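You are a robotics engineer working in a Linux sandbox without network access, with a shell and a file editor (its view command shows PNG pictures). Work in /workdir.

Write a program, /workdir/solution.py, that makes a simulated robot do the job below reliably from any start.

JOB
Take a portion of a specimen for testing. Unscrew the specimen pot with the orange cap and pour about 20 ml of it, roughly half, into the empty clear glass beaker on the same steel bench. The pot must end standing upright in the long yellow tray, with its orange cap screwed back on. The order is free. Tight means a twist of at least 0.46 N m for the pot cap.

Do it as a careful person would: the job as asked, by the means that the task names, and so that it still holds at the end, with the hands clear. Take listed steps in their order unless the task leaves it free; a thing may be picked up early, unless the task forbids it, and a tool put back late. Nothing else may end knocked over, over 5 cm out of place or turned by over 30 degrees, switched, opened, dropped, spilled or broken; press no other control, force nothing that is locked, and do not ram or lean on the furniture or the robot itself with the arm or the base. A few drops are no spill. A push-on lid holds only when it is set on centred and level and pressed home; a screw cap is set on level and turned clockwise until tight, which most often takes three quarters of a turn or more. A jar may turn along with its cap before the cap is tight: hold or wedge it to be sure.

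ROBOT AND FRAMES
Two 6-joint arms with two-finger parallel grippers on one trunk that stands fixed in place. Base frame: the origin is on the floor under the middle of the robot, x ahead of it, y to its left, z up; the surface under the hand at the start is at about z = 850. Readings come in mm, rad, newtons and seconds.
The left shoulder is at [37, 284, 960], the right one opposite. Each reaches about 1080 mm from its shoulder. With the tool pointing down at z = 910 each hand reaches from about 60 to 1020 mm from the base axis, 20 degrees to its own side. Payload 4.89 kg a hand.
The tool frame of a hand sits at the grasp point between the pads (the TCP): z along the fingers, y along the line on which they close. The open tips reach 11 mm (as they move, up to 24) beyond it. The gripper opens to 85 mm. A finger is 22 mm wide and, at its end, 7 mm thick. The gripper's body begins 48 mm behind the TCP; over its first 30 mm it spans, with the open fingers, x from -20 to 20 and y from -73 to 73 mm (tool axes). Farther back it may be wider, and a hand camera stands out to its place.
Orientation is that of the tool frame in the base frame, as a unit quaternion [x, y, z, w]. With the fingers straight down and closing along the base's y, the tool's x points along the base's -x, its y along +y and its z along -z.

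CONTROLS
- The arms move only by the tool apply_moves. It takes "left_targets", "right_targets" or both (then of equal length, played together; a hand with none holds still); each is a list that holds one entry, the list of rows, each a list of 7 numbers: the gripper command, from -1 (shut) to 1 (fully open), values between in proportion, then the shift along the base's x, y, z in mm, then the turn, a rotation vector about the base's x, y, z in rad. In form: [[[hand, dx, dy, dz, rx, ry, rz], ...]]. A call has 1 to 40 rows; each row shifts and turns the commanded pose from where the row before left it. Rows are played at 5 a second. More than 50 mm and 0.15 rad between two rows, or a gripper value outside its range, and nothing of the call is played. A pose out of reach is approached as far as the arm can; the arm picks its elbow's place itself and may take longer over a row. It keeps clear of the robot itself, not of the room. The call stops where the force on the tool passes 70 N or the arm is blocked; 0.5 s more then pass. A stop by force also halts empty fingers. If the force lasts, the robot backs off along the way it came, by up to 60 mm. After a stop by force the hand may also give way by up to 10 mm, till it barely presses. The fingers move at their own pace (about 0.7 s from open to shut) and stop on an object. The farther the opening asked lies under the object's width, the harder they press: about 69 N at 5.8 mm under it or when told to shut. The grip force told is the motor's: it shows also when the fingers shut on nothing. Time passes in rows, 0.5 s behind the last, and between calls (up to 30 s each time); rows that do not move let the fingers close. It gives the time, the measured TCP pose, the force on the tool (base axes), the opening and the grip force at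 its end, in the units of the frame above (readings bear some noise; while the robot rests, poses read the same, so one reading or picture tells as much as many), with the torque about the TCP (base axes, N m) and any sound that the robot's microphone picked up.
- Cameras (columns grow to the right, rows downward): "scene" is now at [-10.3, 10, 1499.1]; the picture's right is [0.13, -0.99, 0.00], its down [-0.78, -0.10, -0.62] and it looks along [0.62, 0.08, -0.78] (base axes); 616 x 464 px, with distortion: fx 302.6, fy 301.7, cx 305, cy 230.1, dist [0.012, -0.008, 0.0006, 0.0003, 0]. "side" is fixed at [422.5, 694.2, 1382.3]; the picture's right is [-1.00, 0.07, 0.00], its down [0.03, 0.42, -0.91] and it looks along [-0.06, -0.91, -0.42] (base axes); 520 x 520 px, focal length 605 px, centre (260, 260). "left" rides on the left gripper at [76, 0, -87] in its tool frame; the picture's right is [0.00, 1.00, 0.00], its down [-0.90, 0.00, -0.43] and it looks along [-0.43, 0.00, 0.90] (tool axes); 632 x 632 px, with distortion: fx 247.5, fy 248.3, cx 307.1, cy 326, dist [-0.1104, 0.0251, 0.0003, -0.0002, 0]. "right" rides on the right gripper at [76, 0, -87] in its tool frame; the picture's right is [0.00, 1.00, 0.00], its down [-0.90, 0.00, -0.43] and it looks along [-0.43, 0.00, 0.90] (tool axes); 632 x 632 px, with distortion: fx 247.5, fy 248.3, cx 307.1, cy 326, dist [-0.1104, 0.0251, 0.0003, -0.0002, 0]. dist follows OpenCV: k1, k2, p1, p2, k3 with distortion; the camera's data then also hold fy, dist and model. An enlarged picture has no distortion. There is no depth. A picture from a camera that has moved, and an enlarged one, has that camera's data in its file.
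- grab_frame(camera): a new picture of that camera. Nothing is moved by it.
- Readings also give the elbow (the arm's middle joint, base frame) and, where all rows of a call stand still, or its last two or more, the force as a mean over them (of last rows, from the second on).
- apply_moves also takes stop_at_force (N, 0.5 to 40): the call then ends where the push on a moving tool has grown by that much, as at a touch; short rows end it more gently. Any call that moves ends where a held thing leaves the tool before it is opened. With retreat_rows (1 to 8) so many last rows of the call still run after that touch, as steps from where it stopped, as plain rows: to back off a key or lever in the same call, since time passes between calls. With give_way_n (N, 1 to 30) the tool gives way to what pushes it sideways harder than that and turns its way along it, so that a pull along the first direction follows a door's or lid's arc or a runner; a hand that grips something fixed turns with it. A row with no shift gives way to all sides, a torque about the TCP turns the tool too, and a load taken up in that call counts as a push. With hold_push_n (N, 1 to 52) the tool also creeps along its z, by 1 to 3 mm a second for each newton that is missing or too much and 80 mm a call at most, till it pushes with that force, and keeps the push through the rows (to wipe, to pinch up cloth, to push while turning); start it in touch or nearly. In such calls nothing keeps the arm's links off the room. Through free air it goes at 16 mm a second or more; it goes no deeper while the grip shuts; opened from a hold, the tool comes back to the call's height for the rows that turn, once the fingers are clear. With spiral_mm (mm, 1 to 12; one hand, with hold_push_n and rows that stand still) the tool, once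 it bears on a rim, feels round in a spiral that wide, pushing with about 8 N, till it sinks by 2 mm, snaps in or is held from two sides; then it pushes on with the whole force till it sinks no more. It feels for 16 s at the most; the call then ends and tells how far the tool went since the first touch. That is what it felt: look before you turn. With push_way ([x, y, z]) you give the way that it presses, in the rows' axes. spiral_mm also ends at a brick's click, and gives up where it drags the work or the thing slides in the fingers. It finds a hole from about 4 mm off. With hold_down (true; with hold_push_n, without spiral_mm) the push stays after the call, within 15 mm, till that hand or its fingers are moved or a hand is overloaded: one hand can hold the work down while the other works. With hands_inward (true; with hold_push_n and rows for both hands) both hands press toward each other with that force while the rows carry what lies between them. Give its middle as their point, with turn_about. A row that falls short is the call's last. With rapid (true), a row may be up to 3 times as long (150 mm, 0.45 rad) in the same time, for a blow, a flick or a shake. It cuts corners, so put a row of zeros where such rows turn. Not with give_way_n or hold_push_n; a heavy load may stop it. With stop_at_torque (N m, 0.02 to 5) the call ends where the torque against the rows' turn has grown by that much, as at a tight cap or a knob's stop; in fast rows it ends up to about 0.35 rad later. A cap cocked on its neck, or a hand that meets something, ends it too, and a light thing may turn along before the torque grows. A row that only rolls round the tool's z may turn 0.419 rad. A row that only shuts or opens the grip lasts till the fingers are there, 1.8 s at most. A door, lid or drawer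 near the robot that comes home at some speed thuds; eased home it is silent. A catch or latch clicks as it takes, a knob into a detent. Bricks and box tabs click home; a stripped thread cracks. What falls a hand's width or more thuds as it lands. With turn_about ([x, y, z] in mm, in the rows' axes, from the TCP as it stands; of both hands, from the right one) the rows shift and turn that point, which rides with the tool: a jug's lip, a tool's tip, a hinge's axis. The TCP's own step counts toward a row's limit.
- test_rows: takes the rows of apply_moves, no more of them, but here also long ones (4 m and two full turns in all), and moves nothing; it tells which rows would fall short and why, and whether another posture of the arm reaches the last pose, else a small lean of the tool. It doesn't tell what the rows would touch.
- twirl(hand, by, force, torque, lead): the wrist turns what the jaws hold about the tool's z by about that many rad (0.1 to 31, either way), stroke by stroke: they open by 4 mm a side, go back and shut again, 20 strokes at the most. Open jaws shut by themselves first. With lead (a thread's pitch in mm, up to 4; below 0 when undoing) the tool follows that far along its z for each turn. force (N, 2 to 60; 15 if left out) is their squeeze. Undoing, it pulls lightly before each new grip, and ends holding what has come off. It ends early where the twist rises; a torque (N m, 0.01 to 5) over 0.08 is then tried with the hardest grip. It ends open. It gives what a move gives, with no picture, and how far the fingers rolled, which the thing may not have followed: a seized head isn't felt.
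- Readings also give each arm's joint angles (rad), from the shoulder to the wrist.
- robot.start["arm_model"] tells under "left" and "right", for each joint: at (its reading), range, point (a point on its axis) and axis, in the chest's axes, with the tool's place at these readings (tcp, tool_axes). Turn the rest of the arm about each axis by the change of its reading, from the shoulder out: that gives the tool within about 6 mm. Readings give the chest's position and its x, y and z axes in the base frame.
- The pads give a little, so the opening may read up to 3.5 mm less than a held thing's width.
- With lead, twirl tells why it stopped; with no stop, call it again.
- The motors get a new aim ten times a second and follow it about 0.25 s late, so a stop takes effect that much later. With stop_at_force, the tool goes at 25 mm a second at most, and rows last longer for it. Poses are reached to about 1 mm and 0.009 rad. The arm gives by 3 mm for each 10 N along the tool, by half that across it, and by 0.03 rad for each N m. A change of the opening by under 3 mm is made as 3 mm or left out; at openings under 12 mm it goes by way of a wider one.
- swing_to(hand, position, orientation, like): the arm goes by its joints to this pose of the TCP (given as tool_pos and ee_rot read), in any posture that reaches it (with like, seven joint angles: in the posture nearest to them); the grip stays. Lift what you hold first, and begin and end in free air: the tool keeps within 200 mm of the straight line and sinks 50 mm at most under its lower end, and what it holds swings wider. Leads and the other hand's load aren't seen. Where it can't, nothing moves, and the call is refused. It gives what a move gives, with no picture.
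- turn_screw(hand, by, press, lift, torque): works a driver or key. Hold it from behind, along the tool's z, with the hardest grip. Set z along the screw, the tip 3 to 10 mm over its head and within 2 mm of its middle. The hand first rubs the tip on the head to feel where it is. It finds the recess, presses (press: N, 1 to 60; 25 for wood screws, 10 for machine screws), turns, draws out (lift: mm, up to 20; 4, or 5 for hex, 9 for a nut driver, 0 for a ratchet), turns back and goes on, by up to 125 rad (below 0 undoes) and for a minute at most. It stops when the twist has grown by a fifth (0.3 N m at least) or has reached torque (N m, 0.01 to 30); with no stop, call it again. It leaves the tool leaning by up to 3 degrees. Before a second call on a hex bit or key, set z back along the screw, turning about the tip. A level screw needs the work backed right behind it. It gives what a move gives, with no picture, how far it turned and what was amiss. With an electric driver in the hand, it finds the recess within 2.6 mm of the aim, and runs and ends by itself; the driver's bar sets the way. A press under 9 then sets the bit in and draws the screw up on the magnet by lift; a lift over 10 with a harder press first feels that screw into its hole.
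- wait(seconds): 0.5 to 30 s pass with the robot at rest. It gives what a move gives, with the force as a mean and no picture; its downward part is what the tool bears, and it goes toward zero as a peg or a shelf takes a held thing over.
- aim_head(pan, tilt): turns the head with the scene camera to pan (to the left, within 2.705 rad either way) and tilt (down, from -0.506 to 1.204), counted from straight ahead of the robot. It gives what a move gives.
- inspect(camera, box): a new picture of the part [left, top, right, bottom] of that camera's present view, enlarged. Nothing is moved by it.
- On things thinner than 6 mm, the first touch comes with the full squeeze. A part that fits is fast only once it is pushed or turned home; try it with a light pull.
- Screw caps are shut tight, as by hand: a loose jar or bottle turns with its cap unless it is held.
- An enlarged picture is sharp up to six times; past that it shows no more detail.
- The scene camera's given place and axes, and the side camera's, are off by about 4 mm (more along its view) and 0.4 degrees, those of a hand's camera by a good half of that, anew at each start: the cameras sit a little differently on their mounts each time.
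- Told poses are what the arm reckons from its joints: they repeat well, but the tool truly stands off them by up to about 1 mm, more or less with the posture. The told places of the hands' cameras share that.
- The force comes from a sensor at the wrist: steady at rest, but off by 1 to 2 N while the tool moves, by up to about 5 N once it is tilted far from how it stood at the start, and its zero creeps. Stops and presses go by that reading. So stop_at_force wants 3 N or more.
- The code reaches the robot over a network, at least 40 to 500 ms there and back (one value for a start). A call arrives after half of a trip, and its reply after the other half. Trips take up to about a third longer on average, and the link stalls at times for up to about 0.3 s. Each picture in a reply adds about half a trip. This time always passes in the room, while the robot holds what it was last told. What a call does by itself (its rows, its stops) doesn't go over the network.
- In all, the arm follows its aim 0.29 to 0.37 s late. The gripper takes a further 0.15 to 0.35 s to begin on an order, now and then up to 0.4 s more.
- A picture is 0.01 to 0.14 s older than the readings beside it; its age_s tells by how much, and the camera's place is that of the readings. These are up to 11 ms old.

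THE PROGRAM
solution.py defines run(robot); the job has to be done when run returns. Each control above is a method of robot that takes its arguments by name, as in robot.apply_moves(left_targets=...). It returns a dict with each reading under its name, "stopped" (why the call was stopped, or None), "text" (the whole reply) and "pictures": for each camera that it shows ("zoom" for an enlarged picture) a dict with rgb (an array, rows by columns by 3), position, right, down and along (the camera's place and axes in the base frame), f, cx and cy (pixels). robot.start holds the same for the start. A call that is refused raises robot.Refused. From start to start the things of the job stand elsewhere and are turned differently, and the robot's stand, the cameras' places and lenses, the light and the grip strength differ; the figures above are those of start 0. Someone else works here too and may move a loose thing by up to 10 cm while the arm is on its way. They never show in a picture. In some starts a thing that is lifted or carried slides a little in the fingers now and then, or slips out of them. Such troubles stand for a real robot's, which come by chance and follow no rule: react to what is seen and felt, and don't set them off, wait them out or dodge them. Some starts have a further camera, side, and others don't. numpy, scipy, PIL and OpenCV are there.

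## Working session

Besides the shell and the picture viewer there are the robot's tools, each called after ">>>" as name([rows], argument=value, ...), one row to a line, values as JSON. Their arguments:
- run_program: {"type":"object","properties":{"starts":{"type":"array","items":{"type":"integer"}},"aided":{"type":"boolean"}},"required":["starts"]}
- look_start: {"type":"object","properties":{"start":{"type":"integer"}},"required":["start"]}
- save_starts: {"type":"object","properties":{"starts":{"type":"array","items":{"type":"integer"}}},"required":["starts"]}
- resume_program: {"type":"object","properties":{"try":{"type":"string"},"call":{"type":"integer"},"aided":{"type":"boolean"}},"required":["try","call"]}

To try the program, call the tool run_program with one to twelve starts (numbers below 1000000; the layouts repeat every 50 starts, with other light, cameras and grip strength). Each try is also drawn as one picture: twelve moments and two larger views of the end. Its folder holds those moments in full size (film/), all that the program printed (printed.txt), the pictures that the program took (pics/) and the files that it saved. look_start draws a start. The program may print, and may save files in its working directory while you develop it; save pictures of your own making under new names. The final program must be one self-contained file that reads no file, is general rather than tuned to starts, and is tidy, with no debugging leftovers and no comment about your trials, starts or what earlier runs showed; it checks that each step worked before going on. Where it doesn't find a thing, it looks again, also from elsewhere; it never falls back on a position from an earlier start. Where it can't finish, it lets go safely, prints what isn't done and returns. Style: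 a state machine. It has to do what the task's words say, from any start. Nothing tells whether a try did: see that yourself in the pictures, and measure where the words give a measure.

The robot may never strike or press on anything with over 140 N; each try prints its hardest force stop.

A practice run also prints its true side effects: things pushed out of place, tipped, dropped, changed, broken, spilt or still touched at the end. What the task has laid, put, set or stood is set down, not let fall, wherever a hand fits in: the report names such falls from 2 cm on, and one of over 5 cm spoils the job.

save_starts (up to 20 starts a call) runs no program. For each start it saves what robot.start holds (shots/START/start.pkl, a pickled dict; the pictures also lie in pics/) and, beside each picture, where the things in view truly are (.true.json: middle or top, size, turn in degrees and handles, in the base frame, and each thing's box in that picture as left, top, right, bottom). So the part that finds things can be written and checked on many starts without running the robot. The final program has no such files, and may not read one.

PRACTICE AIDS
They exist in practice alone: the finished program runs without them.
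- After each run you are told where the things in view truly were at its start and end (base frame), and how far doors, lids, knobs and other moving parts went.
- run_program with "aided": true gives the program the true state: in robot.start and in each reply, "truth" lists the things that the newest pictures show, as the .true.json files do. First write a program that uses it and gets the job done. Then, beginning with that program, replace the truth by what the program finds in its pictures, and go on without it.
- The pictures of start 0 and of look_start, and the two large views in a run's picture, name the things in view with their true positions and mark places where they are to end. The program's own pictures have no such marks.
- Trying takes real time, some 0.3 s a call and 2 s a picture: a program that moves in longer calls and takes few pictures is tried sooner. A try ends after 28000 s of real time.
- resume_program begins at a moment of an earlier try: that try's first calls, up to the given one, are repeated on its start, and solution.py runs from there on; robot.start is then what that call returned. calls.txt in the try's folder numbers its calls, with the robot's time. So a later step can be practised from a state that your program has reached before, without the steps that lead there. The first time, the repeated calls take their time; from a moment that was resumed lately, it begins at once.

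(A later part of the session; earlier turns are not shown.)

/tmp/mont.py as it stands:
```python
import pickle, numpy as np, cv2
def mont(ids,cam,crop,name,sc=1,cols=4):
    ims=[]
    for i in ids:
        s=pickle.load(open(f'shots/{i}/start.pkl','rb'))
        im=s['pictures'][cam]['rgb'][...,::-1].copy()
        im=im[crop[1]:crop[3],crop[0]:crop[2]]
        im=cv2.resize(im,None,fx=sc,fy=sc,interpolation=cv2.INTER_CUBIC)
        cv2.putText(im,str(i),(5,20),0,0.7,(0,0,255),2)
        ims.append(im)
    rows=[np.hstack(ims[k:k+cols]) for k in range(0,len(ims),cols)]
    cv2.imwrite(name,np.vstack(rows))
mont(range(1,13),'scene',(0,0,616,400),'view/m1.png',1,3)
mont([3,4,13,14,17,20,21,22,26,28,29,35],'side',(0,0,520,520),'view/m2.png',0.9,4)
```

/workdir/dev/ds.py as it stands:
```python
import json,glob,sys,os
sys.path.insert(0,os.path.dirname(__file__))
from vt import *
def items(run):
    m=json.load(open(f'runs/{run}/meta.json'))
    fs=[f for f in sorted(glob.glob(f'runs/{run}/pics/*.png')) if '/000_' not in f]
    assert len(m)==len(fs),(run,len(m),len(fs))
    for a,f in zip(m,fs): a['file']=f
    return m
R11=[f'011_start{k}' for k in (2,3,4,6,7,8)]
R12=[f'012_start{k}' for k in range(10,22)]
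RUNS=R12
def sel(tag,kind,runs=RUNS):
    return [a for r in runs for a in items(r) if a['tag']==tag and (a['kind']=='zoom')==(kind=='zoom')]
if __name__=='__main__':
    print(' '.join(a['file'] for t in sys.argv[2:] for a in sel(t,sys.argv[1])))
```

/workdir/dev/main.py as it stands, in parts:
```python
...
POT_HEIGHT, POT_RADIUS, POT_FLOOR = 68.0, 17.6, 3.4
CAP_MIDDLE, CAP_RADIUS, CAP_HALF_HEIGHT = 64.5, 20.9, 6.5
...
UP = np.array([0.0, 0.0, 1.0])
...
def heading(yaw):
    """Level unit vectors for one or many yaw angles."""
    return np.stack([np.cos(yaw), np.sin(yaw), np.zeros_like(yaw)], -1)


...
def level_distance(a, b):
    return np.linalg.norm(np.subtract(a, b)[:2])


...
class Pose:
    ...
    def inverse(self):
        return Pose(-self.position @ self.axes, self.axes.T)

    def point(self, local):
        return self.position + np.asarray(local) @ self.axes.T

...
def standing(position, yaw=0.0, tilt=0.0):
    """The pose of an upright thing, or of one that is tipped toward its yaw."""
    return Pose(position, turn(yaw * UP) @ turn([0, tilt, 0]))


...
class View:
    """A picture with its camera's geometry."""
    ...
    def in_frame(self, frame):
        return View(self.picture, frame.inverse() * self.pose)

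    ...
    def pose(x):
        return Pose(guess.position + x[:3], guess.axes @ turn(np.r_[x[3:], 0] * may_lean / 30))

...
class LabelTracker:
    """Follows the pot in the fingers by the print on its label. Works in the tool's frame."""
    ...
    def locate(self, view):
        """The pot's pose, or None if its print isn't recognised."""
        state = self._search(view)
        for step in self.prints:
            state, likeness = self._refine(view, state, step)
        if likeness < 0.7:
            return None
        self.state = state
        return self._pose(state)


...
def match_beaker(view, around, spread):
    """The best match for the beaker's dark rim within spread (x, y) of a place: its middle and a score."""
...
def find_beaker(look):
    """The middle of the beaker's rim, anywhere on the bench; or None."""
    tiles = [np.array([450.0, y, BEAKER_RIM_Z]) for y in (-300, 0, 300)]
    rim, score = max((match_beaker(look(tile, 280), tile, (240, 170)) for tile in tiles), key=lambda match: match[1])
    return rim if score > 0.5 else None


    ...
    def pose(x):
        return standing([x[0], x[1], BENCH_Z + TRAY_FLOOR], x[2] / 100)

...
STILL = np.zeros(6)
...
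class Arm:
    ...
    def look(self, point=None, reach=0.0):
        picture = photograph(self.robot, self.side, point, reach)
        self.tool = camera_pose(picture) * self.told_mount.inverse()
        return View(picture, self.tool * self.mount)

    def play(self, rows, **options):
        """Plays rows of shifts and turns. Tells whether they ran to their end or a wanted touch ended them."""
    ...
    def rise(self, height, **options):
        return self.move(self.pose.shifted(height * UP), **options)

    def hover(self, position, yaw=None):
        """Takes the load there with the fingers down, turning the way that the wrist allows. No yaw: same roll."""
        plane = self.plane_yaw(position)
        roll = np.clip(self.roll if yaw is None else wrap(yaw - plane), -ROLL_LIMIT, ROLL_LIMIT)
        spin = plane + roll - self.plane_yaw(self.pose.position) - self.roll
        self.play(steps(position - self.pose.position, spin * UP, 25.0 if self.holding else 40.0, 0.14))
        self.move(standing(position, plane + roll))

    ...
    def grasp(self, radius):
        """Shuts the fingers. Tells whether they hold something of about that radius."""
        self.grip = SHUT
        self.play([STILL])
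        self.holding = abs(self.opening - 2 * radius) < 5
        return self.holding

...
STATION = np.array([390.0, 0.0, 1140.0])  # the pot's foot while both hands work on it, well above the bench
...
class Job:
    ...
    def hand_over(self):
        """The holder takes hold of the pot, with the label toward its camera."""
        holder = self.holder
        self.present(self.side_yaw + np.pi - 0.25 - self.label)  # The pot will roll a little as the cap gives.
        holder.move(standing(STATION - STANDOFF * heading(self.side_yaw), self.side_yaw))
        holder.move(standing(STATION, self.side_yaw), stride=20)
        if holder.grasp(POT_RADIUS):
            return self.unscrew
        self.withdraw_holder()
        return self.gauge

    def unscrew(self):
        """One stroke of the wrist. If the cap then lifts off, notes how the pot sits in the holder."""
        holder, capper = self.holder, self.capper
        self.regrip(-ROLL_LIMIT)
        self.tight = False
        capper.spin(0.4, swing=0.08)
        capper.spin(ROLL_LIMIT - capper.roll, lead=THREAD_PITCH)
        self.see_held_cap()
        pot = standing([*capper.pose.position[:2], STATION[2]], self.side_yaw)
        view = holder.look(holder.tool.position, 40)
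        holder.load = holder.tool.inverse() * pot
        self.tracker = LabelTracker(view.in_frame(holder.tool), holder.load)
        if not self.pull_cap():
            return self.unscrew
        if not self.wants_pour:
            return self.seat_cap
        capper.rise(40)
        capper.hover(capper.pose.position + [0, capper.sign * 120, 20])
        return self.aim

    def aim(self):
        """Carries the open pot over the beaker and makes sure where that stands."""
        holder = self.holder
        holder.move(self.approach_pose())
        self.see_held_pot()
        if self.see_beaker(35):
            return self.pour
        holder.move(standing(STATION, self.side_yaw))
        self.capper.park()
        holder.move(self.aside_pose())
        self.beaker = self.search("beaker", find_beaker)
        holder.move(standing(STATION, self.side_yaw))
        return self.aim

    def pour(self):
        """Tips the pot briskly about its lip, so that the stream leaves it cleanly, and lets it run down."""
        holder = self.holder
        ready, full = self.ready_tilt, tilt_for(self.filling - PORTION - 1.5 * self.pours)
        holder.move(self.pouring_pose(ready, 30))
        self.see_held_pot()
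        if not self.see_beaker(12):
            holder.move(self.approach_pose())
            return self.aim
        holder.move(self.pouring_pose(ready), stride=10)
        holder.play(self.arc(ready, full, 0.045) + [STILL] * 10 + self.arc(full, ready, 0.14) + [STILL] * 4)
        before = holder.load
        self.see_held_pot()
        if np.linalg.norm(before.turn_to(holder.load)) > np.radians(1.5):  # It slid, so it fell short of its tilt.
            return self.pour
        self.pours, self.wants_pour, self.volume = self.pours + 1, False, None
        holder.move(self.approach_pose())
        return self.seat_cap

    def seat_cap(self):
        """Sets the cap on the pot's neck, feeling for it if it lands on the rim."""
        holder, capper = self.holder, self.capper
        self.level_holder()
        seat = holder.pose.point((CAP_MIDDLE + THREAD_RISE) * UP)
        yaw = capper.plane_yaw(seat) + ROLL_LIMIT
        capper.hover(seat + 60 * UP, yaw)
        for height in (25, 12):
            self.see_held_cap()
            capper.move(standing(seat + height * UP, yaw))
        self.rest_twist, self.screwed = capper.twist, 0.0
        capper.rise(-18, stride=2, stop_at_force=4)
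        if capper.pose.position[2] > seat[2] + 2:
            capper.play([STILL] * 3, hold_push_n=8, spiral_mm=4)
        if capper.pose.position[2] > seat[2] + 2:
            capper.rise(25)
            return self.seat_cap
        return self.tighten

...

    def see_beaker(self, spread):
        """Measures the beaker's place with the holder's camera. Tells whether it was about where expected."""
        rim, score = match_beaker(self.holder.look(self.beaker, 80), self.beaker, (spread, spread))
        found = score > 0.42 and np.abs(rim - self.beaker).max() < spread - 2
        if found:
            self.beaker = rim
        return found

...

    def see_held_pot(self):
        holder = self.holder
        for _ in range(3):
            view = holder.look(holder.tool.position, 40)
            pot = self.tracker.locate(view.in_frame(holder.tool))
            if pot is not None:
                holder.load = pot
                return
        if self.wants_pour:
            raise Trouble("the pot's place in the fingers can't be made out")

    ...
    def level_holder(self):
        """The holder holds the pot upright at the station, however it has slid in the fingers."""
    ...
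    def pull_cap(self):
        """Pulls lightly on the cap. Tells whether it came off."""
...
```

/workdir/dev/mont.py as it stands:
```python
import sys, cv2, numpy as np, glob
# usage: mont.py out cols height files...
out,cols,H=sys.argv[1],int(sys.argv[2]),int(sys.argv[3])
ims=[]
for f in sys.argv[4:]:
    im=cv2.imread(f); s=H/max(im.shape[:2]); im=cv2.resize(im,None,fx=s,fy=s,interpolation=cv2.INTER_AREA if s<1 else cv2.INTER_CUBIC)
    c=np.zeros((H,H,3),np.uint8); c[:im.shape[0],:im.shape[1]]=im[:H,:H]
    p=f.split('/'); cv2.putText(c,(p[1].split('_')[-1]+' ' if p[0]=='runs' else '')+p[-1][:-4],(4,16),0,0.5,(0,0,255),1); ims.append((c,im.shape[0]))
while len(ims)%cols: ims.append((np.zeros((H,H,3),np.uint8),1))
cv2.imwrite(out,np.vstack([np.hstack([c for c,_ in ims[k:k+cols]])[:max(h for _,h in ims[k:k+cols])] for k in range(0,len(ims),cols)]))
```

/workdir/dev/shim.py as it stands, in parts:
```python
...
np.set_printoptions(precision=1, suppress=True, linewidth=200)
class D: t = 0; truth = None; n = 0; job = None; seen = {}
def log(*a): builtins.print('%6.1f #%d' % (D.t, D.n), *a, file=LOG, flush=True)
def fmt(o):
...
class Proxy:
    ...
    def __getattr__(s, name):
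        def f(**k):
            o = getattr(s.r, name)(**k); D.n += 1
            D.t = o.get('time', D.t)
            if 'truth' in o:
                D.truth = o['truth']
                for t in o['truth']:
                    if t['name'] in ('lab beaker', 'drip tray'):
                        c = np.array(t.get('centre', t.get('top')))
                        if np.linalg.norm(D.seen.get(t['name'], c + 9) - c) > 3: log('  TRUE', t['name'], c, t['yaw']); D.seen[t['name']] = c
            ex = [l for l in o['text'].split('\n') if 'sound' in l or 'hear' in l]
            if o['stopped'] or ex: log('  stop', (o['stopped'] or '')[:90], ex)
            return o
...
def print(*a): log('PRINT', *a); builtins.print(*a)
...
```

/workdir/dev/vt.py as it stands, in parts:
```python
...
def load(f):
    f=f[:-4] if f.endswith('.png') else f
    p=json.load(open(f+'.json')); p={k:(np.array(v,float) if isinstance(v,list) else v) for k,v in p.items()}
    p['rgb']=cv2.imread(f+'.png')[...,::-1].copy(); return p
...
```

```bash
cd /workdir && sed -n '/GAUGE/,$p' runs/015_start12/log.txt | cut -c1-190
```

```text
  95.4 #75 GAUGE H [ 379.9  379.6 1220.2] y-0 t0.5 C [ 444.   100.2 1154.4] y0 t0.2  |spe[444, 100, 1123] y90 t0 |pot[444, 100, 1154] y90 t0
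  98.6 #79   locate_cap -> [ 390.6    0.8 1204.1] y0 t0.7  |spe[390, 0, 1174] y90 t0 |pot[390, 0, 1204] y90 t0
 112.5 #87   locate_cap -> [ 391.5    0.5 1204.2] y127 t0.0  |spe[391, -1, 1174] y-143 t0 |pot[391, -1, 1204] y-143 t0
 122.0 #94   locate_cap -> [ 390.2    0.6 1205. ] y-53 t0.7  |spe[390, -1, 1174] y37 t0 |pot[390, -1, 1205] y37 t0
 124.0 #97   label_bearing -> -0.09 
 130.3 #102   locate_cap -> [ 390.5   -0.1 1205.2] y37 t0.5  |spe[390, -1, 1175] y127 t0 |pot[390, -1, 1205] y127 t0
 132.2 #105   liquid_level -> 48.73 
 140.2 #110   locate_cap -> [ 390.1    1.8 1204.6] y-157 t0.6  |spe[390, 0, 1174] y-67 t0 |pot[390, 0, 1205] y-67 t0
 142.2 #113   liquid_level -> 48.98 
 142.2 #113 HAND_OVER H [ 347.7   67.4 1233.6] y-58 t0.7 C [ 389.9   -1.8 1204.1] y-157 t0.9  |spe[390, -2, 1174] y-67 t0 |pot[390, -2, 1204] y-67 t0
 147.4 #117   locate_cap -> [ 390.5    1.  1205.5] y113 t0.0  |spe[390, -1, 1175] y-157 t0 |pot[390, 0, 1205] y-157 t0
 154.8 #121   grasp -> True left 34.1
 154.8 #121 UNSCREW H [ 389.9   -0.4 1139.2] y-58 t0.2 C [ 389.5   -0.7 1203.7] y113 t0.0  |spe[390, -1, 1173] y-157 t0 |pot[390, -2, 1204] y-157 t0
 163.2 #123   spin -> True roll -2.91 twist 0.00 z 1204.8
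 163.2 #125   locate_cap -> [ 390.5   -0.  1203.6] y0 t0.0  |spe[390, -1, 1173] y-157 t0 |pot[390, -2, 1204] y-157 t0
 167.5 #127   grasp -> True right 40.8
 169.4 #128   spin -> True roll -2.51 twist -0.27 z 1204.4
 177.8 #129   spin -> True roll 2.91 twist -0.01 z 1207.3
 177.8 #131   locate_cap -> [ 390.8    0.4 1207. ] y-156 t0.0  |spe[390, -1, 1173] y-157 t0 |pot[391, -1, 1207] y176 t0
 185.5 #137 AIM H [ 390.8    0.4 1140. ] y-58 t0.0 C [ 389.9 -121.4 1287. ] y-169 t0.0  |spe[391, -1, 1173] y-157 t0 |pot[390, -122, 1287] y163 t0
 189.0 #140   track [ 0.1  0.   0.1 -0.1  0. ] 0.80  |spe[353, -243, 1098] y-154 t25 |pot[390, -122, 1287] y163 t0
 189.0 #142   match_beaker -> [ 362.5 -270.   945. ] 0.71 
 189.0 #142 POUR H [ 344.7 -229.9 1069. ] y-55 t24.9 C [ 389.9 -121.4 1287. ] y-169 t0.0  |spe[352, -243, 1098] y-154 t25 |pot[390, -122, 1287] y163 t0
 192.6 #145   track [ 0.1  0.   0.  -0.1 -0. ] 0.85  |spe[346, -248, 1014] y-154 t41 |pot[390, -122, 1287] y163 t0
 192.6 #147   match_beaker -> [ 362. -269.  945.] 0.47 
 203.3 #151   track [ 0.2 -0.   0.1 -0.1 -0.2] 0.86  |spe[346, -245, 984] y-154 t41 |pot[390, -122, 1287] y163 t0
 206.4 #152 SEAT_CAP H [ 340.  -237.7 1069.4] y-56 t24.9 C [ 389.9 -121.4 1287. ] y-169 t0.0  |spe[348, -251, 1099] y-155 t25 |pot[390, -122, 1287] y163 t0
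 211.0 #156   track [ 0.2  0.   0.2 -0.1 -0.2] 0.97  |spe[389, -2, 1173] y-158 t1 |pot[390, -122, 1287] y163 t0
 214.9 #160   locate_cap -> [ 390.2    0.7 1267.4] y-156 t0.4  |spe[389, -2, 1173] y-158 t1 |pot[390, -1, 1267] y176 t0
 217.1 #163   locate_cap -> [ 389.4    0.1 1231.1] y-157 t0.4  |spe[389, -2, 1173] y-158 t1 |pot[389, -2, 1231] y175 t0
 221.7 #165   stop stopped in row 9 (right hand): the force on the tool changed by as much as was asked; the  []
 221.7 #165 TIGHTEN H [ 389.5    0.5 1139.8] y-58 t0.6 C [ 388.8   -1.5 1205.3] y-156 t0.6  |spe[389, -1, 1172] y-158 t0 |pot[389, -2, 1205] y176 t0
 228.9 #166   stop stopped in row 32 (right hand): the torque grew by the amount asked; the commanded pose is []
 228.9 #166   spin -> False roll -1.50 twist -0.27 z 1201.9
 230.2 #167   spin -> True roll -1.53 twist 0.30 z 1201.8
 231.4 #168   spin -> True roll -1.58 twist 0.40 z 1201.7
 232.5 #169   spin -> True roll -1.63 twist 0.44 z 1201.7
 233.7 #170   spin -> True roll -1.68 twist 0.53 z 1201.7
 234.8 #171   spin -> True roll -1.74 twist 0.63 z 1201.7
 235.9 #172   spin -> True roll -1.78 twist 0.71 z 1201.7
 235.9 #172 TAKE_BACK H [ 389.5    0.5 1139.8] y-58 t0.6 C [ 388.8   -1.1 1201.7] y-65 t0.6  |spe[388, -2, 1171] y-165 t0 |pot[388, -2, 1202] y-92 t0
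 237.3 #173   stop stopped in row 3 (right hand): the force on the tool changed by as much as was asked; the  []
 242.4 #176 GAUGE H [ 346.    67.1 1139.2] y-60 t0.3 C [ 388.9   -1.3 1203.3] y-65 t0.6  |spe[390, -1, 1171] y-165 t0 |pot[390, -1, 1202] y-92 t0
 244.6 #180   locate_cap -> [ 389.7    0.8 1204.3] y-64 t0.5  |spe[390, 0, 1174] y-165 t0 |pot[390, -1, 1205] y-92 t0
 256.6 #186   locate_cap -> [ 390.8    0.8 1204.8] y-157 t0.1  |spe[391, -1, 1174] y103 t0 |pot[391, -1, 1205] y175 t0
 258.6 #189   liquid_level -> 25.56 
 267.2 #194   locate_cap -> [ 390.6    0.3 1205. ] y25 t0.2  |spe[390, -1, 1174] y-75 t0 |pot[391, -1, 1205] y-3 t0
 269.2 #197   liquid_level -> 25.81 
 269.2 #197 PLACE H [ 348.2   68.  1210.5] y-58 t0.8 C [ 389.6    0.2 1204.8] y25 t0.3  |spe[389, -2, 1174] y-75 t0 |pot[390, -2, 1205] y-3 t0
 281.1 #203   find_tray -> [580.3  47.3 854. ] y90 t0.0 
 284.3 #207   locate_cap -> [ 579.7   47.1 1149. ] y0 t0.9  |spe[579, 46, 1118] y-100 t1 |pot[580, 46, 1149] y-28 t1
 291.3 #209   stop stopped in row 12 (right hand): the force on the tool changed by as much as was asked; the []
 295.1 #211 VERIFY H [ 379.8  379.6 1220.6] y-0 t0.3 C [ 580.2   47.  1029.2] y0 t0.3  |spe[581, 46, 888] y-100 t0 |pot[581, 46, 919] y-28 t0
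 299.1 #215   find_tray -> [580.1  47.8 854. ] y90 t0.0 
 303.4 #221   sight_cap -> None [580.4  47.9 918.9]
 303.4 #221 FINISH H [ 379.8  379.6 1220.6] y-0 t0.3 C [ 581.9   47.7 1088.3] y0 t0.6  |spe[581, 46, 888] y-100 t0 |pot[581, 46, 919] y-28 t0
 310.4 #224 PRINT Poured 20.0 of 38.1 ml.
 310.4 #224 END
```

```bash
cd /workdir && grep -n "match_beaker\|track\|AIM\|POUR\|mounts" runs/015_start4/log.txt | cut -c1-150 | head -40; ls runs/015_start4/pics | sed -n 50,80p | tr '\n' ' '
```

```text
5:  12.8 #13   match_beaker -> [ 537. -323.  945.] 0.30 
6:  12.8 #15   match_beaker -> [481.  -4. 945.] 0.58 
7:  12.8 #17   match_beaker -> [504. 234. 945.] 0.27 
19:  69.1 #56   mounts [-2.4 -0.1  0.8] [ 0.4 -0.3  0.3]
41: 180.7 #137 AIM H [ 389.8   -0.3 1140. ] y58 t0.4 C [ 390.   119.1 1288.2] y141 t0.0  |spe[390, 0, 1174] y-49 t0 |pot[390, 120, 1288] y-64 t0
42: 183.8 #140   track [ 0.1 -0.   0.1  0.  -0. ] 0.94  |spe[462, -17, 1101] y-74 t25 |pot[390, 120, 1288] y-64 t0
43: 183.8 #142   match_beaker -> [482.5  -9.5 945. ] 0.51 
44: 183.8 #142 POUR H [ 449.4  -24.3 1069.9] y32 t25.1 C [ 390.   119.1 1288.2] y141 t0.0  |spe[462, -17, 1101] y-74 t25 |pot[390, 120, 1288] y-64 t0
45: 187.3 #145   track [ 0.  -0.   0.1 -0.1 -0. ] 0.93  |spe[458, -24, 1015] y-72 t40 |pot[390, 120, 1288] y-64 t0
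46: 187.3 #147   match_beaker -> [482.5  -9.5 945. ] 0.38 
47: 190.9 #148 AIM H [ 449.5  -29.9 1070.2] y31 t25.1 C [ 390.   119.1 1288.2] y141 t0.0  |spe[462, -22, 1101] y-75 t25 |pot[390, 120, 1288] y-64 t0
48: 192.0 #151   track [ 0.1 -0.   0.1 -0.  -0.1] 0.93  |spe[462, -21, 1100] y-75 t25 |pot[390, 120, 1288] y-64 t0
49: 192.0 #153   match_beaker -> [482.   -9.5 945. ] 0.51 
50: 192.0 #153 POUR H [ 449.7  -28.7 1068.7] y31 t25.2 C [ 390.   119.1 1288.2] y141 t0.0  |spe[462, -21, 1100] y-75 t25 |pot[390, 120, 1288] y-64 t0
51: 195.5 #156   track [ 0.1 -0.   0.1 -0.1 -0.1] 0.93  |spe[458, -25, 1016] y-72 t40 |pot[390, 120, 1288] y-64 t0
52: 195.5 #158   match_beaker -> [482.5 -10.  945. ] 0.38 
53: 199.1 #159 AIM H [ 448.8  -29.5 1070.4] y31 t25.3 C [ 390.   119.1 1288.2] y141 t0.0  |spe[461, -22, 1101] y-74 t25 |pot[390, 120, 1288] y-64 t0
54: 200.2 #162   track [ 0.1  0.   0.1  0.  -0.1] 0.93  |spe[461, -22, 1100] y-74 t25 |pot[390, 120, 1288] y-64 t0
55: 200.2 #164   match_beaker -> [482.5 -10.  945. ] 0.50 
56: 200.2 #164 POUR H [ 449.2  -29.2 1068.6] y31 t25.1 C [ 390.   119.1 1288.2] y141 t0.0  |spe[461, -22, 1100] y-74 t25 |pot[390, 120, 1288] y-64 t0
57: 203.7 #167   track [ 0.1 -0.   0.1 -0.1 -0.1] 0.93  |spe[458, -25, 1015] y-72 t40 |pot[390, 120, 1288] y-64 t0
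58: 203.7 #169   match_beaker -> [482. -10. 945.] 0.38 
59: 207.2 #170 AIM H [ 449.8  -29.4 1069.7] y31 t25.2 C [ 390.   119.1 1288.2] y141 t0.0  |spe[463, -22, 1100] y-75 t25 |pot[390, 120, 1288] y-64 t0
60: 208.3 #173   track [ 0.1 -0.   0.1  0.  -0.1] 0.93  |spe[462, -22, 1100] y-75 t25 |pot[390, 120, 1288] y-64 t0
61: 208.3 #175   match_beaker -> [482. -10. 945.] 0.50 
62: 208.3 #175 POUR H [ 449.9  -29.4 1069.2] y31 t24.9 C [ 390.   119.1 1288.2] y141 t0.0  |spe[462, -22, 1100] y-75 t25 |pot[390, 120, 1288] y-64 t0
63: 211.9 #178   track [ 0.  -0.   0.1 -0.1 -0.1] 0.93  |spe[458, -25, 1016] y-72 t40 |pot[390, 120, 1288] y-64 t0
64: 211.9 #180   match_beaker -> [482.5 -10.  945. ] 0.37 
65: 215.4 #181 AIM H [ 448.2  -29.2 1069.3] y31 t25.0 C [ 390.   119.1 1288.2] y141 t0.0  |spe[461, -22, 1100] y-75 t25 |pot[390, 120, 1288] y-64 t0
66: 216.6 #184   track [ 0.  -0.   0.   0.  -0.2] 0.93  |spe[462, -23, 1100] y-75 t25 |pot[390, 120, 1288] y-64 t0
67: 216.6 #186   match_beaker -> [482.5 -10.  945. ] 0.51 
68: 216.6 #186 POUR H [ 450.1  -30.1 1068.9] y31 t25.2 C [ 390.   119.1 1288.2] y141 t0.0  |spe[462, -23, 1100] y-75 t25 |pot[390, 120, 1288] y-64 t0
69: 220.1 #189   track [ 0.  -0.   0.1 -0.1 -0.2] 0.93  |spe[457, -24, 1016] y-72 t40 |pot[390, 120, 1288] y-64 t0
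70: 220.1 #191   match_beaker -> [482. -10. 945.] 0.38 
71: 223.7 #192 AIM H [ 449.5  -29.5 1069.5] y31 t25.2 C [ 390.   119.1 1288.2] y141 t0.0  |spe[462, -22, 1100] y-74 t25 |pot[390, 120, 1288] y-64 t0
72: 224.8 #195   track [ 0.1 -0.   0.   0.  -0.2] 0.93  |spe[462, -22, 1100] y-75 t25 |pot[390, 120, 1288] y-64 t0
73: 224.8 #197   match_beaker -> [482. -10. 945.] 0.50 
74: 224.8 #197 POUR H [ 449.9  -29.7 1068.7] y31 t24.9 C [ 390.   119.1 1288.2] y141 t0.0  |spe[462, -22, 1100] y-75 t25 |pot[390, 120, 1288] y-64 t0
75: 228.4 #200   track [ 0.   0.   0.1 -0.1 -0.2] 0.93  |spe[458, -25, 1017] y-72 t40 |pot[390, 120, 1288] y-64 t0
76: 228.4 #202   match_beaker -> [482.  -10.5 945. ] 0.38 
055_left.png 056_zoom.json 056_zoom.png 060_left.json 060_left.png 061_zoom.json 061_zoom.png 065_left.json 065_left.png 066_zoom.json 066_zoom.png 071_left.json 071_left.png 072_left.json 072_left.png 073_zoom.json 073_zoom.png 079_left.json 079_left.png 080_zoom.json 080_zoom.png 083_left.json 083_left.png 084_zoom.json 084_zoom.png 092_left.json 092_left.png 093_zoom.json 093_zoom.png 102_left.json 102_left.png 
```

```bash
cd /workdir && python3 dev/mont.py view/a.png 2 560 runs/015_start4/pics/142_zoom.png runs/015_start4/pics/147_zoom.png runs/015_start12/pics/142_zoom.png runs/015_start12/pics/147_zoom.png
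```

```text
[ WARN:0@0.008] global loadsave.cpp:275 findDecoder imread_('runs/015_start4/pics/142_zoom.png'): can't open/read file: check file path/integrity
Traceback (most recent call last):
  File "/workdir/dev/mont.py", line 6, in <module>
    im=cv2.imread(f); s=H/max(im.shape[:2]); im=cv2.resize(im,None,fx=s,fy=s,interpolation=cv2.INTER_AREA if s<1 else cv2.INTER_CUBIC)
                              ^^^^^^^^
AttributeError: 'NoneType' object has no attribute 'shape'
```

View /workdir/view/a.png

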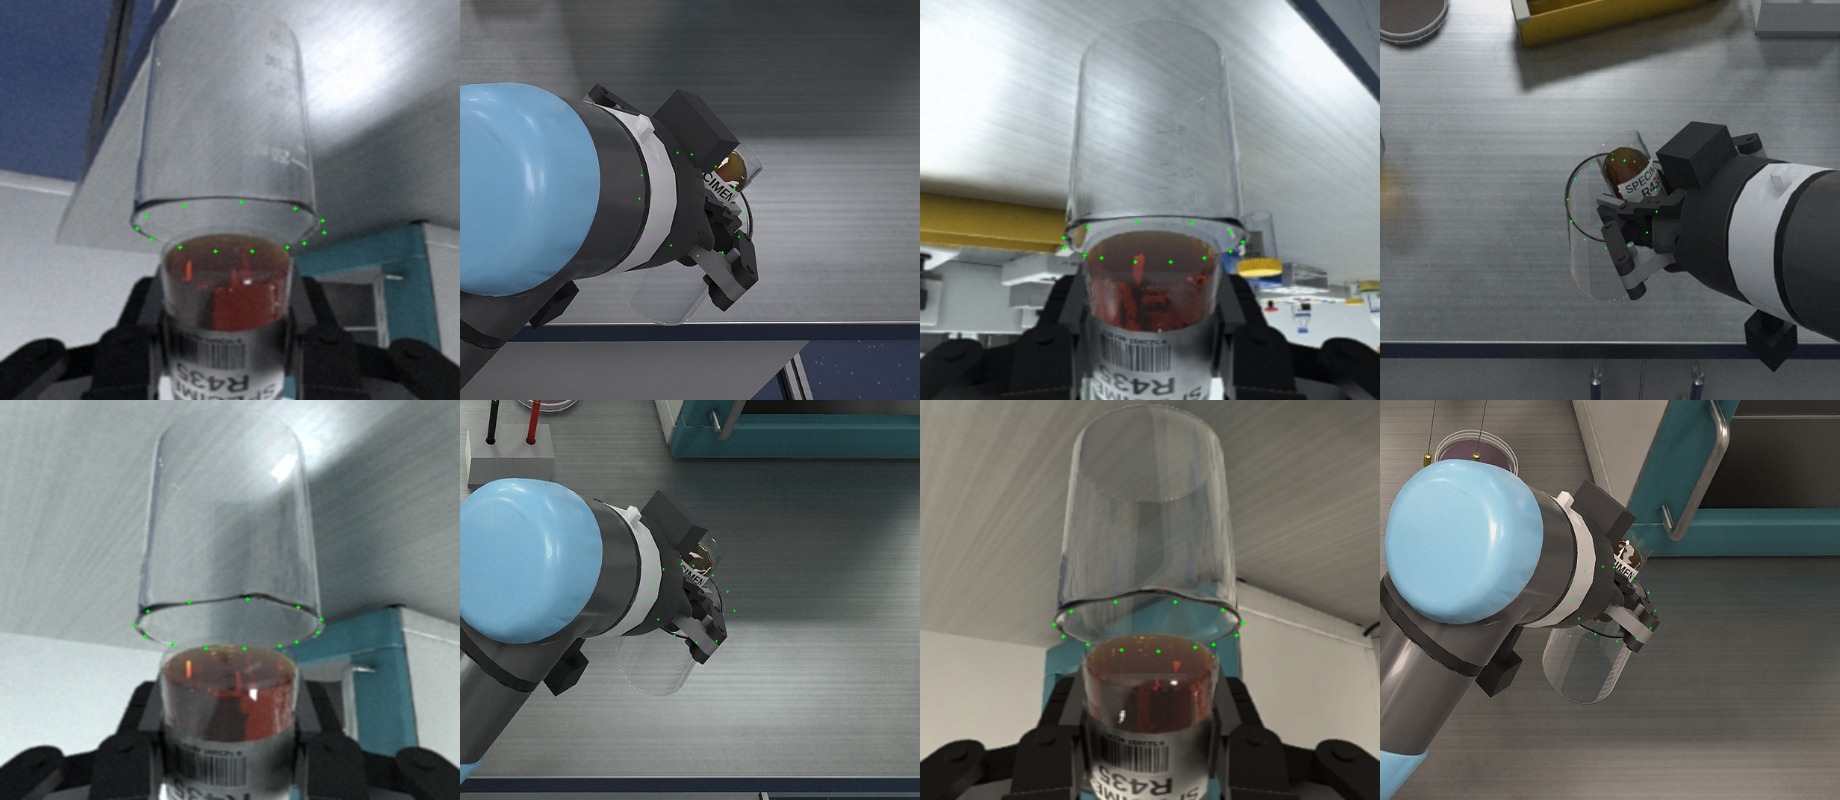

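```bash
cd /workdir && ls runs/015_start4/pics/*.png | sed -n 30,60p | xargs -n1 basename | tr '\n' ' '; echo; ls runs/015_start12/pics/*.png | xargs -n1 basename | tr '\n' ' '
```

```text
066_zoom.png 071_left.png 072_left.png 073_zoom.png 079_left.png 080_zoom.png 083_left.png 084_zoom.png 092_left.png 093_zoom.png 102_left.png 103_zoom.png 105_right.png 107_zoom.png 111_left.png 112_zoom.png 114_right.png 115_zoom.png 120_left.png 121_zoom.png 123_right.png 124_zoom.png 129_left.png 130_zoom.png 132_right.png 133_zoom.png 137_left.png 138_zoom.png 146_left.png 147_zoom.png 154_left.png 
000_left.png 000_right.png 000_scene.png 000_side.png 010_scene.png 012_scene.png 014_scene.png 015_zoom.png 016_scene.png 017_zoom.png 018_scene.png 019_zoom.png 024_left.png 025_left.png 026_zoom.png 030_left.png 031_zoom.png 035_left.png 036_zoom.png 040_left.png 041_zoom.png 050_right.png 051_right.png 052_zoom.png 056_right.png 057_zoom.png 061_right.png 062_zoom.png 066_right.png 067_zoom.png 072_right.png 073_right.png 074_zoom.png 080_right.png 081_zoom.png 084_right.png 085_zoom.png 093_right.png 094_zoom.png 103_right.png 104_zoom.png 107_left.png 108_zoom.png 112_right.png 113_zoom.png 115_left.png 116_zoom.png 121_right.png 122_zoom.png 124_left.png 125_zoom.png 130_right.png 131_zoom.png 133_left.png 134_zoom.png 138_right.png 139_zoom.png 147_right.png 148_zoom.png 155_right.png 156_zoom.png 157_left.png 158_zoom.png 165_left.png 166_zoom.png 167_left.png 168_zoom.png 170_left.png 171_zoom.png 172_left.png 173_zoom.png 177_left.png 178_zoom.png 182_left.png 183_zoom.png 187_right.png 188_zoom.png 190_right.png 191_zoom.png 209_right.png 210_zoom.png 216_right.png 217_zoom.png 219_left.png 220_zoom.png 224_right.png 225_zoom.png 228_left.png 229_zoom.png 235_right.png 239_right.png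 240_zoom.png 248_right.png 253_right.png 254_right.png 255_zoom.png 
```

```bash
cd /workdir && F=$(ls runs/015_start4/pics/*zoom.png | sed -n '26p;28p'); echo $F; python3 dev/mont.py view/a.png 2 560 $F runs/015_start12/pics/168_zoom.png runs/015_start12/pics/173_zoom.png
```

```text
runs/015_start4/pics/155_zoom.png runs/015_start4/pics/165_zoom.png
```

View /workdir/view/a.png

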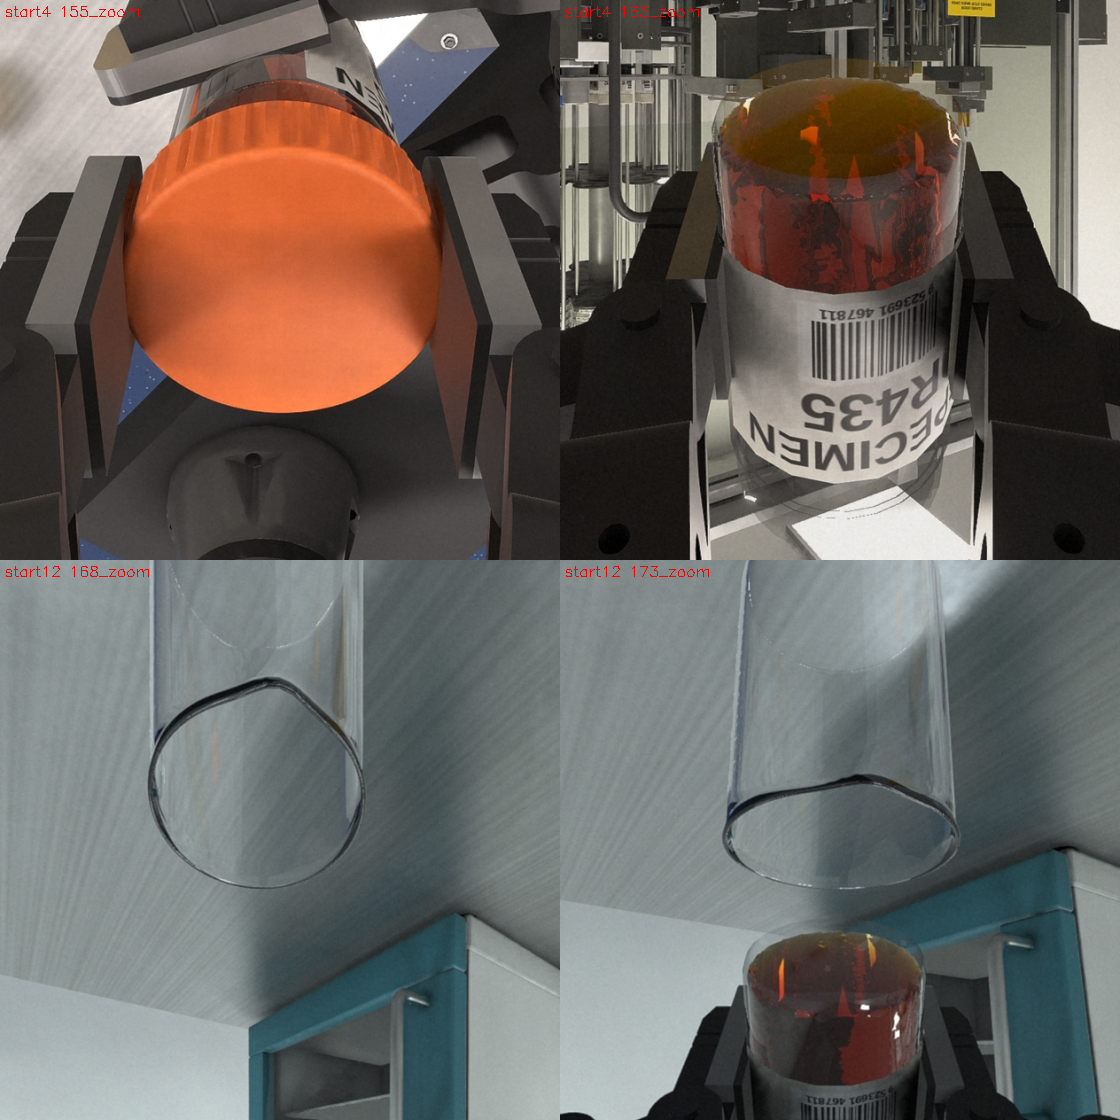

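```bash
cd /workdir && cat > dev/t_bk2.py <<'E'
import sys; sys.path.insert(0,'dev')
from ds import *
import main as V
np.set_printoptions(precision=0,suppress=True)
for r in R11+R12:
    s=r[4:]
    for a in items(r):
        if a['tag'] in('beaker','beaker2') and a['kind']=='zoom':
            B=[t for t in a['truth'] if t['name']=='lab beaker']
            if not B: continue
            B=np.array(B[0]['centre']); v=V.View(load(a['file']))
            P,sc=V.match_beaker(v,B,(55,55)); s+=' | %s %.2f false'%((P-B)[:2],sc)
            s+=' %.2f'%max(V.match_beaker(v,B+40*V.heading(t),(20,20))[1] for t in np.arange(0,6.2,1.05))
    print(s)
E
python3 dev/t_bk2.py
```

```text
start2 | [ 2. -0.] 0.62 false 0.15 | [ 3. -0.] 0.51 false 0.16
start3 | [0. 4.] 0.96 false 0.18 | [1. 4.] 0.54 false 0.18
start4 | [0. 0.] 0.59 false 0.26 | [0. 2.] 0.40 false 0.25
start6 | [0. 0.] 0.62 false 0.20 | [ 0. -2.] 0.47 false 0.27
start7 | [-2.  0.] 0.53 false 0.27 | [-4.  2.] 0.51 false 0.29
start8 | [-0.  0.] 0.79 false 0.28 | [ 1. -1.] 0.58 false 0.29
start10 | [-4.  2.] 0.65 false 0.12 | [-4.  4.] 0.52 false 0.14
start11 | [-6. -4.] 0.78 false 0.16 | [-6. -5.] 0.54 false 0.23
start12 | [-1.  2.] 0.72 false 0.13 | [-1.  2.] 0.51 false 0.13
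start13 | [-1.  2.] 0.57 false 0.16 | [-2.  4.] 0.44 false 0.25
start14 | [-1.  2.] 0.85 false 0.15 | [0. 0.] 0.70 false 0.15
start15
start16 | [0. 1.] 0.75 false 0.20 | [0. 0.] 0.54 false 0.22
start17 | [-2. -0.] 0.79 false 0.17 | [-0.  0.] 0.51 false 0.19
start18 | [0. 0.] 0.98 false 0.19 | [2. 1.] 0.56 false 0.16
start19 | [1. 1.] 0.67 false 0.13 | [-1.  2.] 0.47 false 0.16
start20 | [-0.  2.] 0.88 false 0.19 | [0. 1.] 0.56 false 0.18
start21 | [-2. -2.] 0.68 false 0.22 | [-2. -4.] 0.52 false 0.23
```

```bash
cd /workdir && cat > dev/ed.py <<'E'
s=open('dev/main.py').read()
def rep(a,b,n=1):
    global s
    assert s.count(a)==n,(a,s.count(a)); s=s.replace(a,b)
def save():
    open('dev/main.py','w').write(s); open('solution.py','w').write(s+open('dev/shim.py').read())
    compile(s,'main','exec')
E
python3 - <<'E'
exec(open('dev/ed.py').read())
rep('''    def see_beaker(self, spread):
        """Measures the beaker's place with the holder's camera. Tells whether it was about where expected."""
        rim, score = match_beaker(self.holder.look(self.beaker, 80), self.beaker, (spread, spread))
        found = score > 0.42 and np.abs(rim - self.beaker).max() < spread - 2
''','''    def see_beaker(self, tolerance):
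        """Measures the beaker's place with the holder's camera. Tells whether it is about where it was seen last."""
        rim, score = match_beaker(self.holder.look(self.beaker, 90), self.beaker, (55, 55))
        found = score > 0.3 and level_distance(rim, self.beaker) < tolerance
''')
rep("self.see_beaker(35)","self.see_beaker(30)")
rep("self.see_beaker(12)","self.see_beaker(8)")
rep("return rim if score > 0.5 else None","return rim if score > 0.45 else None")
rep('''        pot = standing([*capper.pose.position[:2], STATION[2]], self.side_yaw)
        view = holder.look(holder.tool.position, 40)
        holder.load = holder.tool.inverse() * pot
        self.tracker = LabelTracker(view.in_frame(holder.tool), holder.load)
        if not self.pull_cap():
            return self.unscrew
        if not self.wants_pour:
            return self.seat_cap
        capper.rise(40)
        capper.hover(capper.pose.position + [0, capper.sign * 120, 20])
        return self.aim
''','''        holder.play([STILL])  # The capper has bent it a little: this reads it afresh.
        holder.load = holder.tool.inverse() * standing([*capper.pose.position[:2], STATION[2]], self.side_yaw)
        if not self.pull_cap():
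            return self.unscrew
        capper.rise(40)
        capper.hover(capper.pose.position + [0, capper.sign * 120, 20])
        self.tracker = LabelTracker(self.label_view(), holder.load)
        return self.aim if self.wants_pour else self.seat_cap
''')
rep("        holder.play([STILL])  # The capper has bent it a little: this reads it afresh.\n","        holder.look()  # This reads its pose afresh, which the capper has bent a little.\n")
rep('''    def see_held_pot(self):
        holder = self.holder
        for _ in range(3):
            view = holder.look(holder.tool.position, 40)
            pot = self.tracker.locate(view.in_frame(holder.tool))
            if pot is not None:
                holder.load = pot
                return
''','''    def label_view(self):
        return self.holder.look(self.holder.tool.position, 40).in_frame(self.holder.tool)

    def see_held_pot(self):
        for _ in range(3 if self.tracker else 0):
            pot = self.tracker.locate(self.label_view())
            if pot is not None:
                self.holder.load = pot
                return
''')
rep('''            self.level_holder()
            capper.hover(self.holder.pose.point((CAP_MIDDLE + 35) * UP))''','''            capper.hover(STATION + (CAP_MIDDLE + 60) * UP)''')
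rep("        if holder.grasp(POT_RADIUS):\n","        if holder.grasp(POT_RADIUS):\n            self.tracker = None\n")
rep("if likeness < 0.7:","if likeness < 0.65:")
save()
E
python3 - <<'E'
s=open('/workdir/dev/shim.py').read()
s=s.replace("class D: t = 0;","class D: p = 0; t = 0;").replace("'%6.1f #%d' % (D.t, D.n)","'%5.0f #%d p%d' % (D.t, D.n, D.p)").replace("D.t = o.get('time', D.t)","D.t = o.get('time', D.t); D.p += len(o.get('pictures') or {})")
open('/workdir/dev/shim.py','w').write(s)
E
cat dev/main.py dev/shim.py > solution.py
cat > dev/pf.py <<'E'
import sys,glob
fs=[f for f in sorted(glob.glob(f'runs/{sys.argv[1]}/pics/*.png'),key=lambda f:int(f.split('/')[-1].split('_')[0])) if '/000_' not in f]
print(' '.join(fs[int(k)-1] for k in sys.argv[2:]))
E
```

```text
(no output)
```

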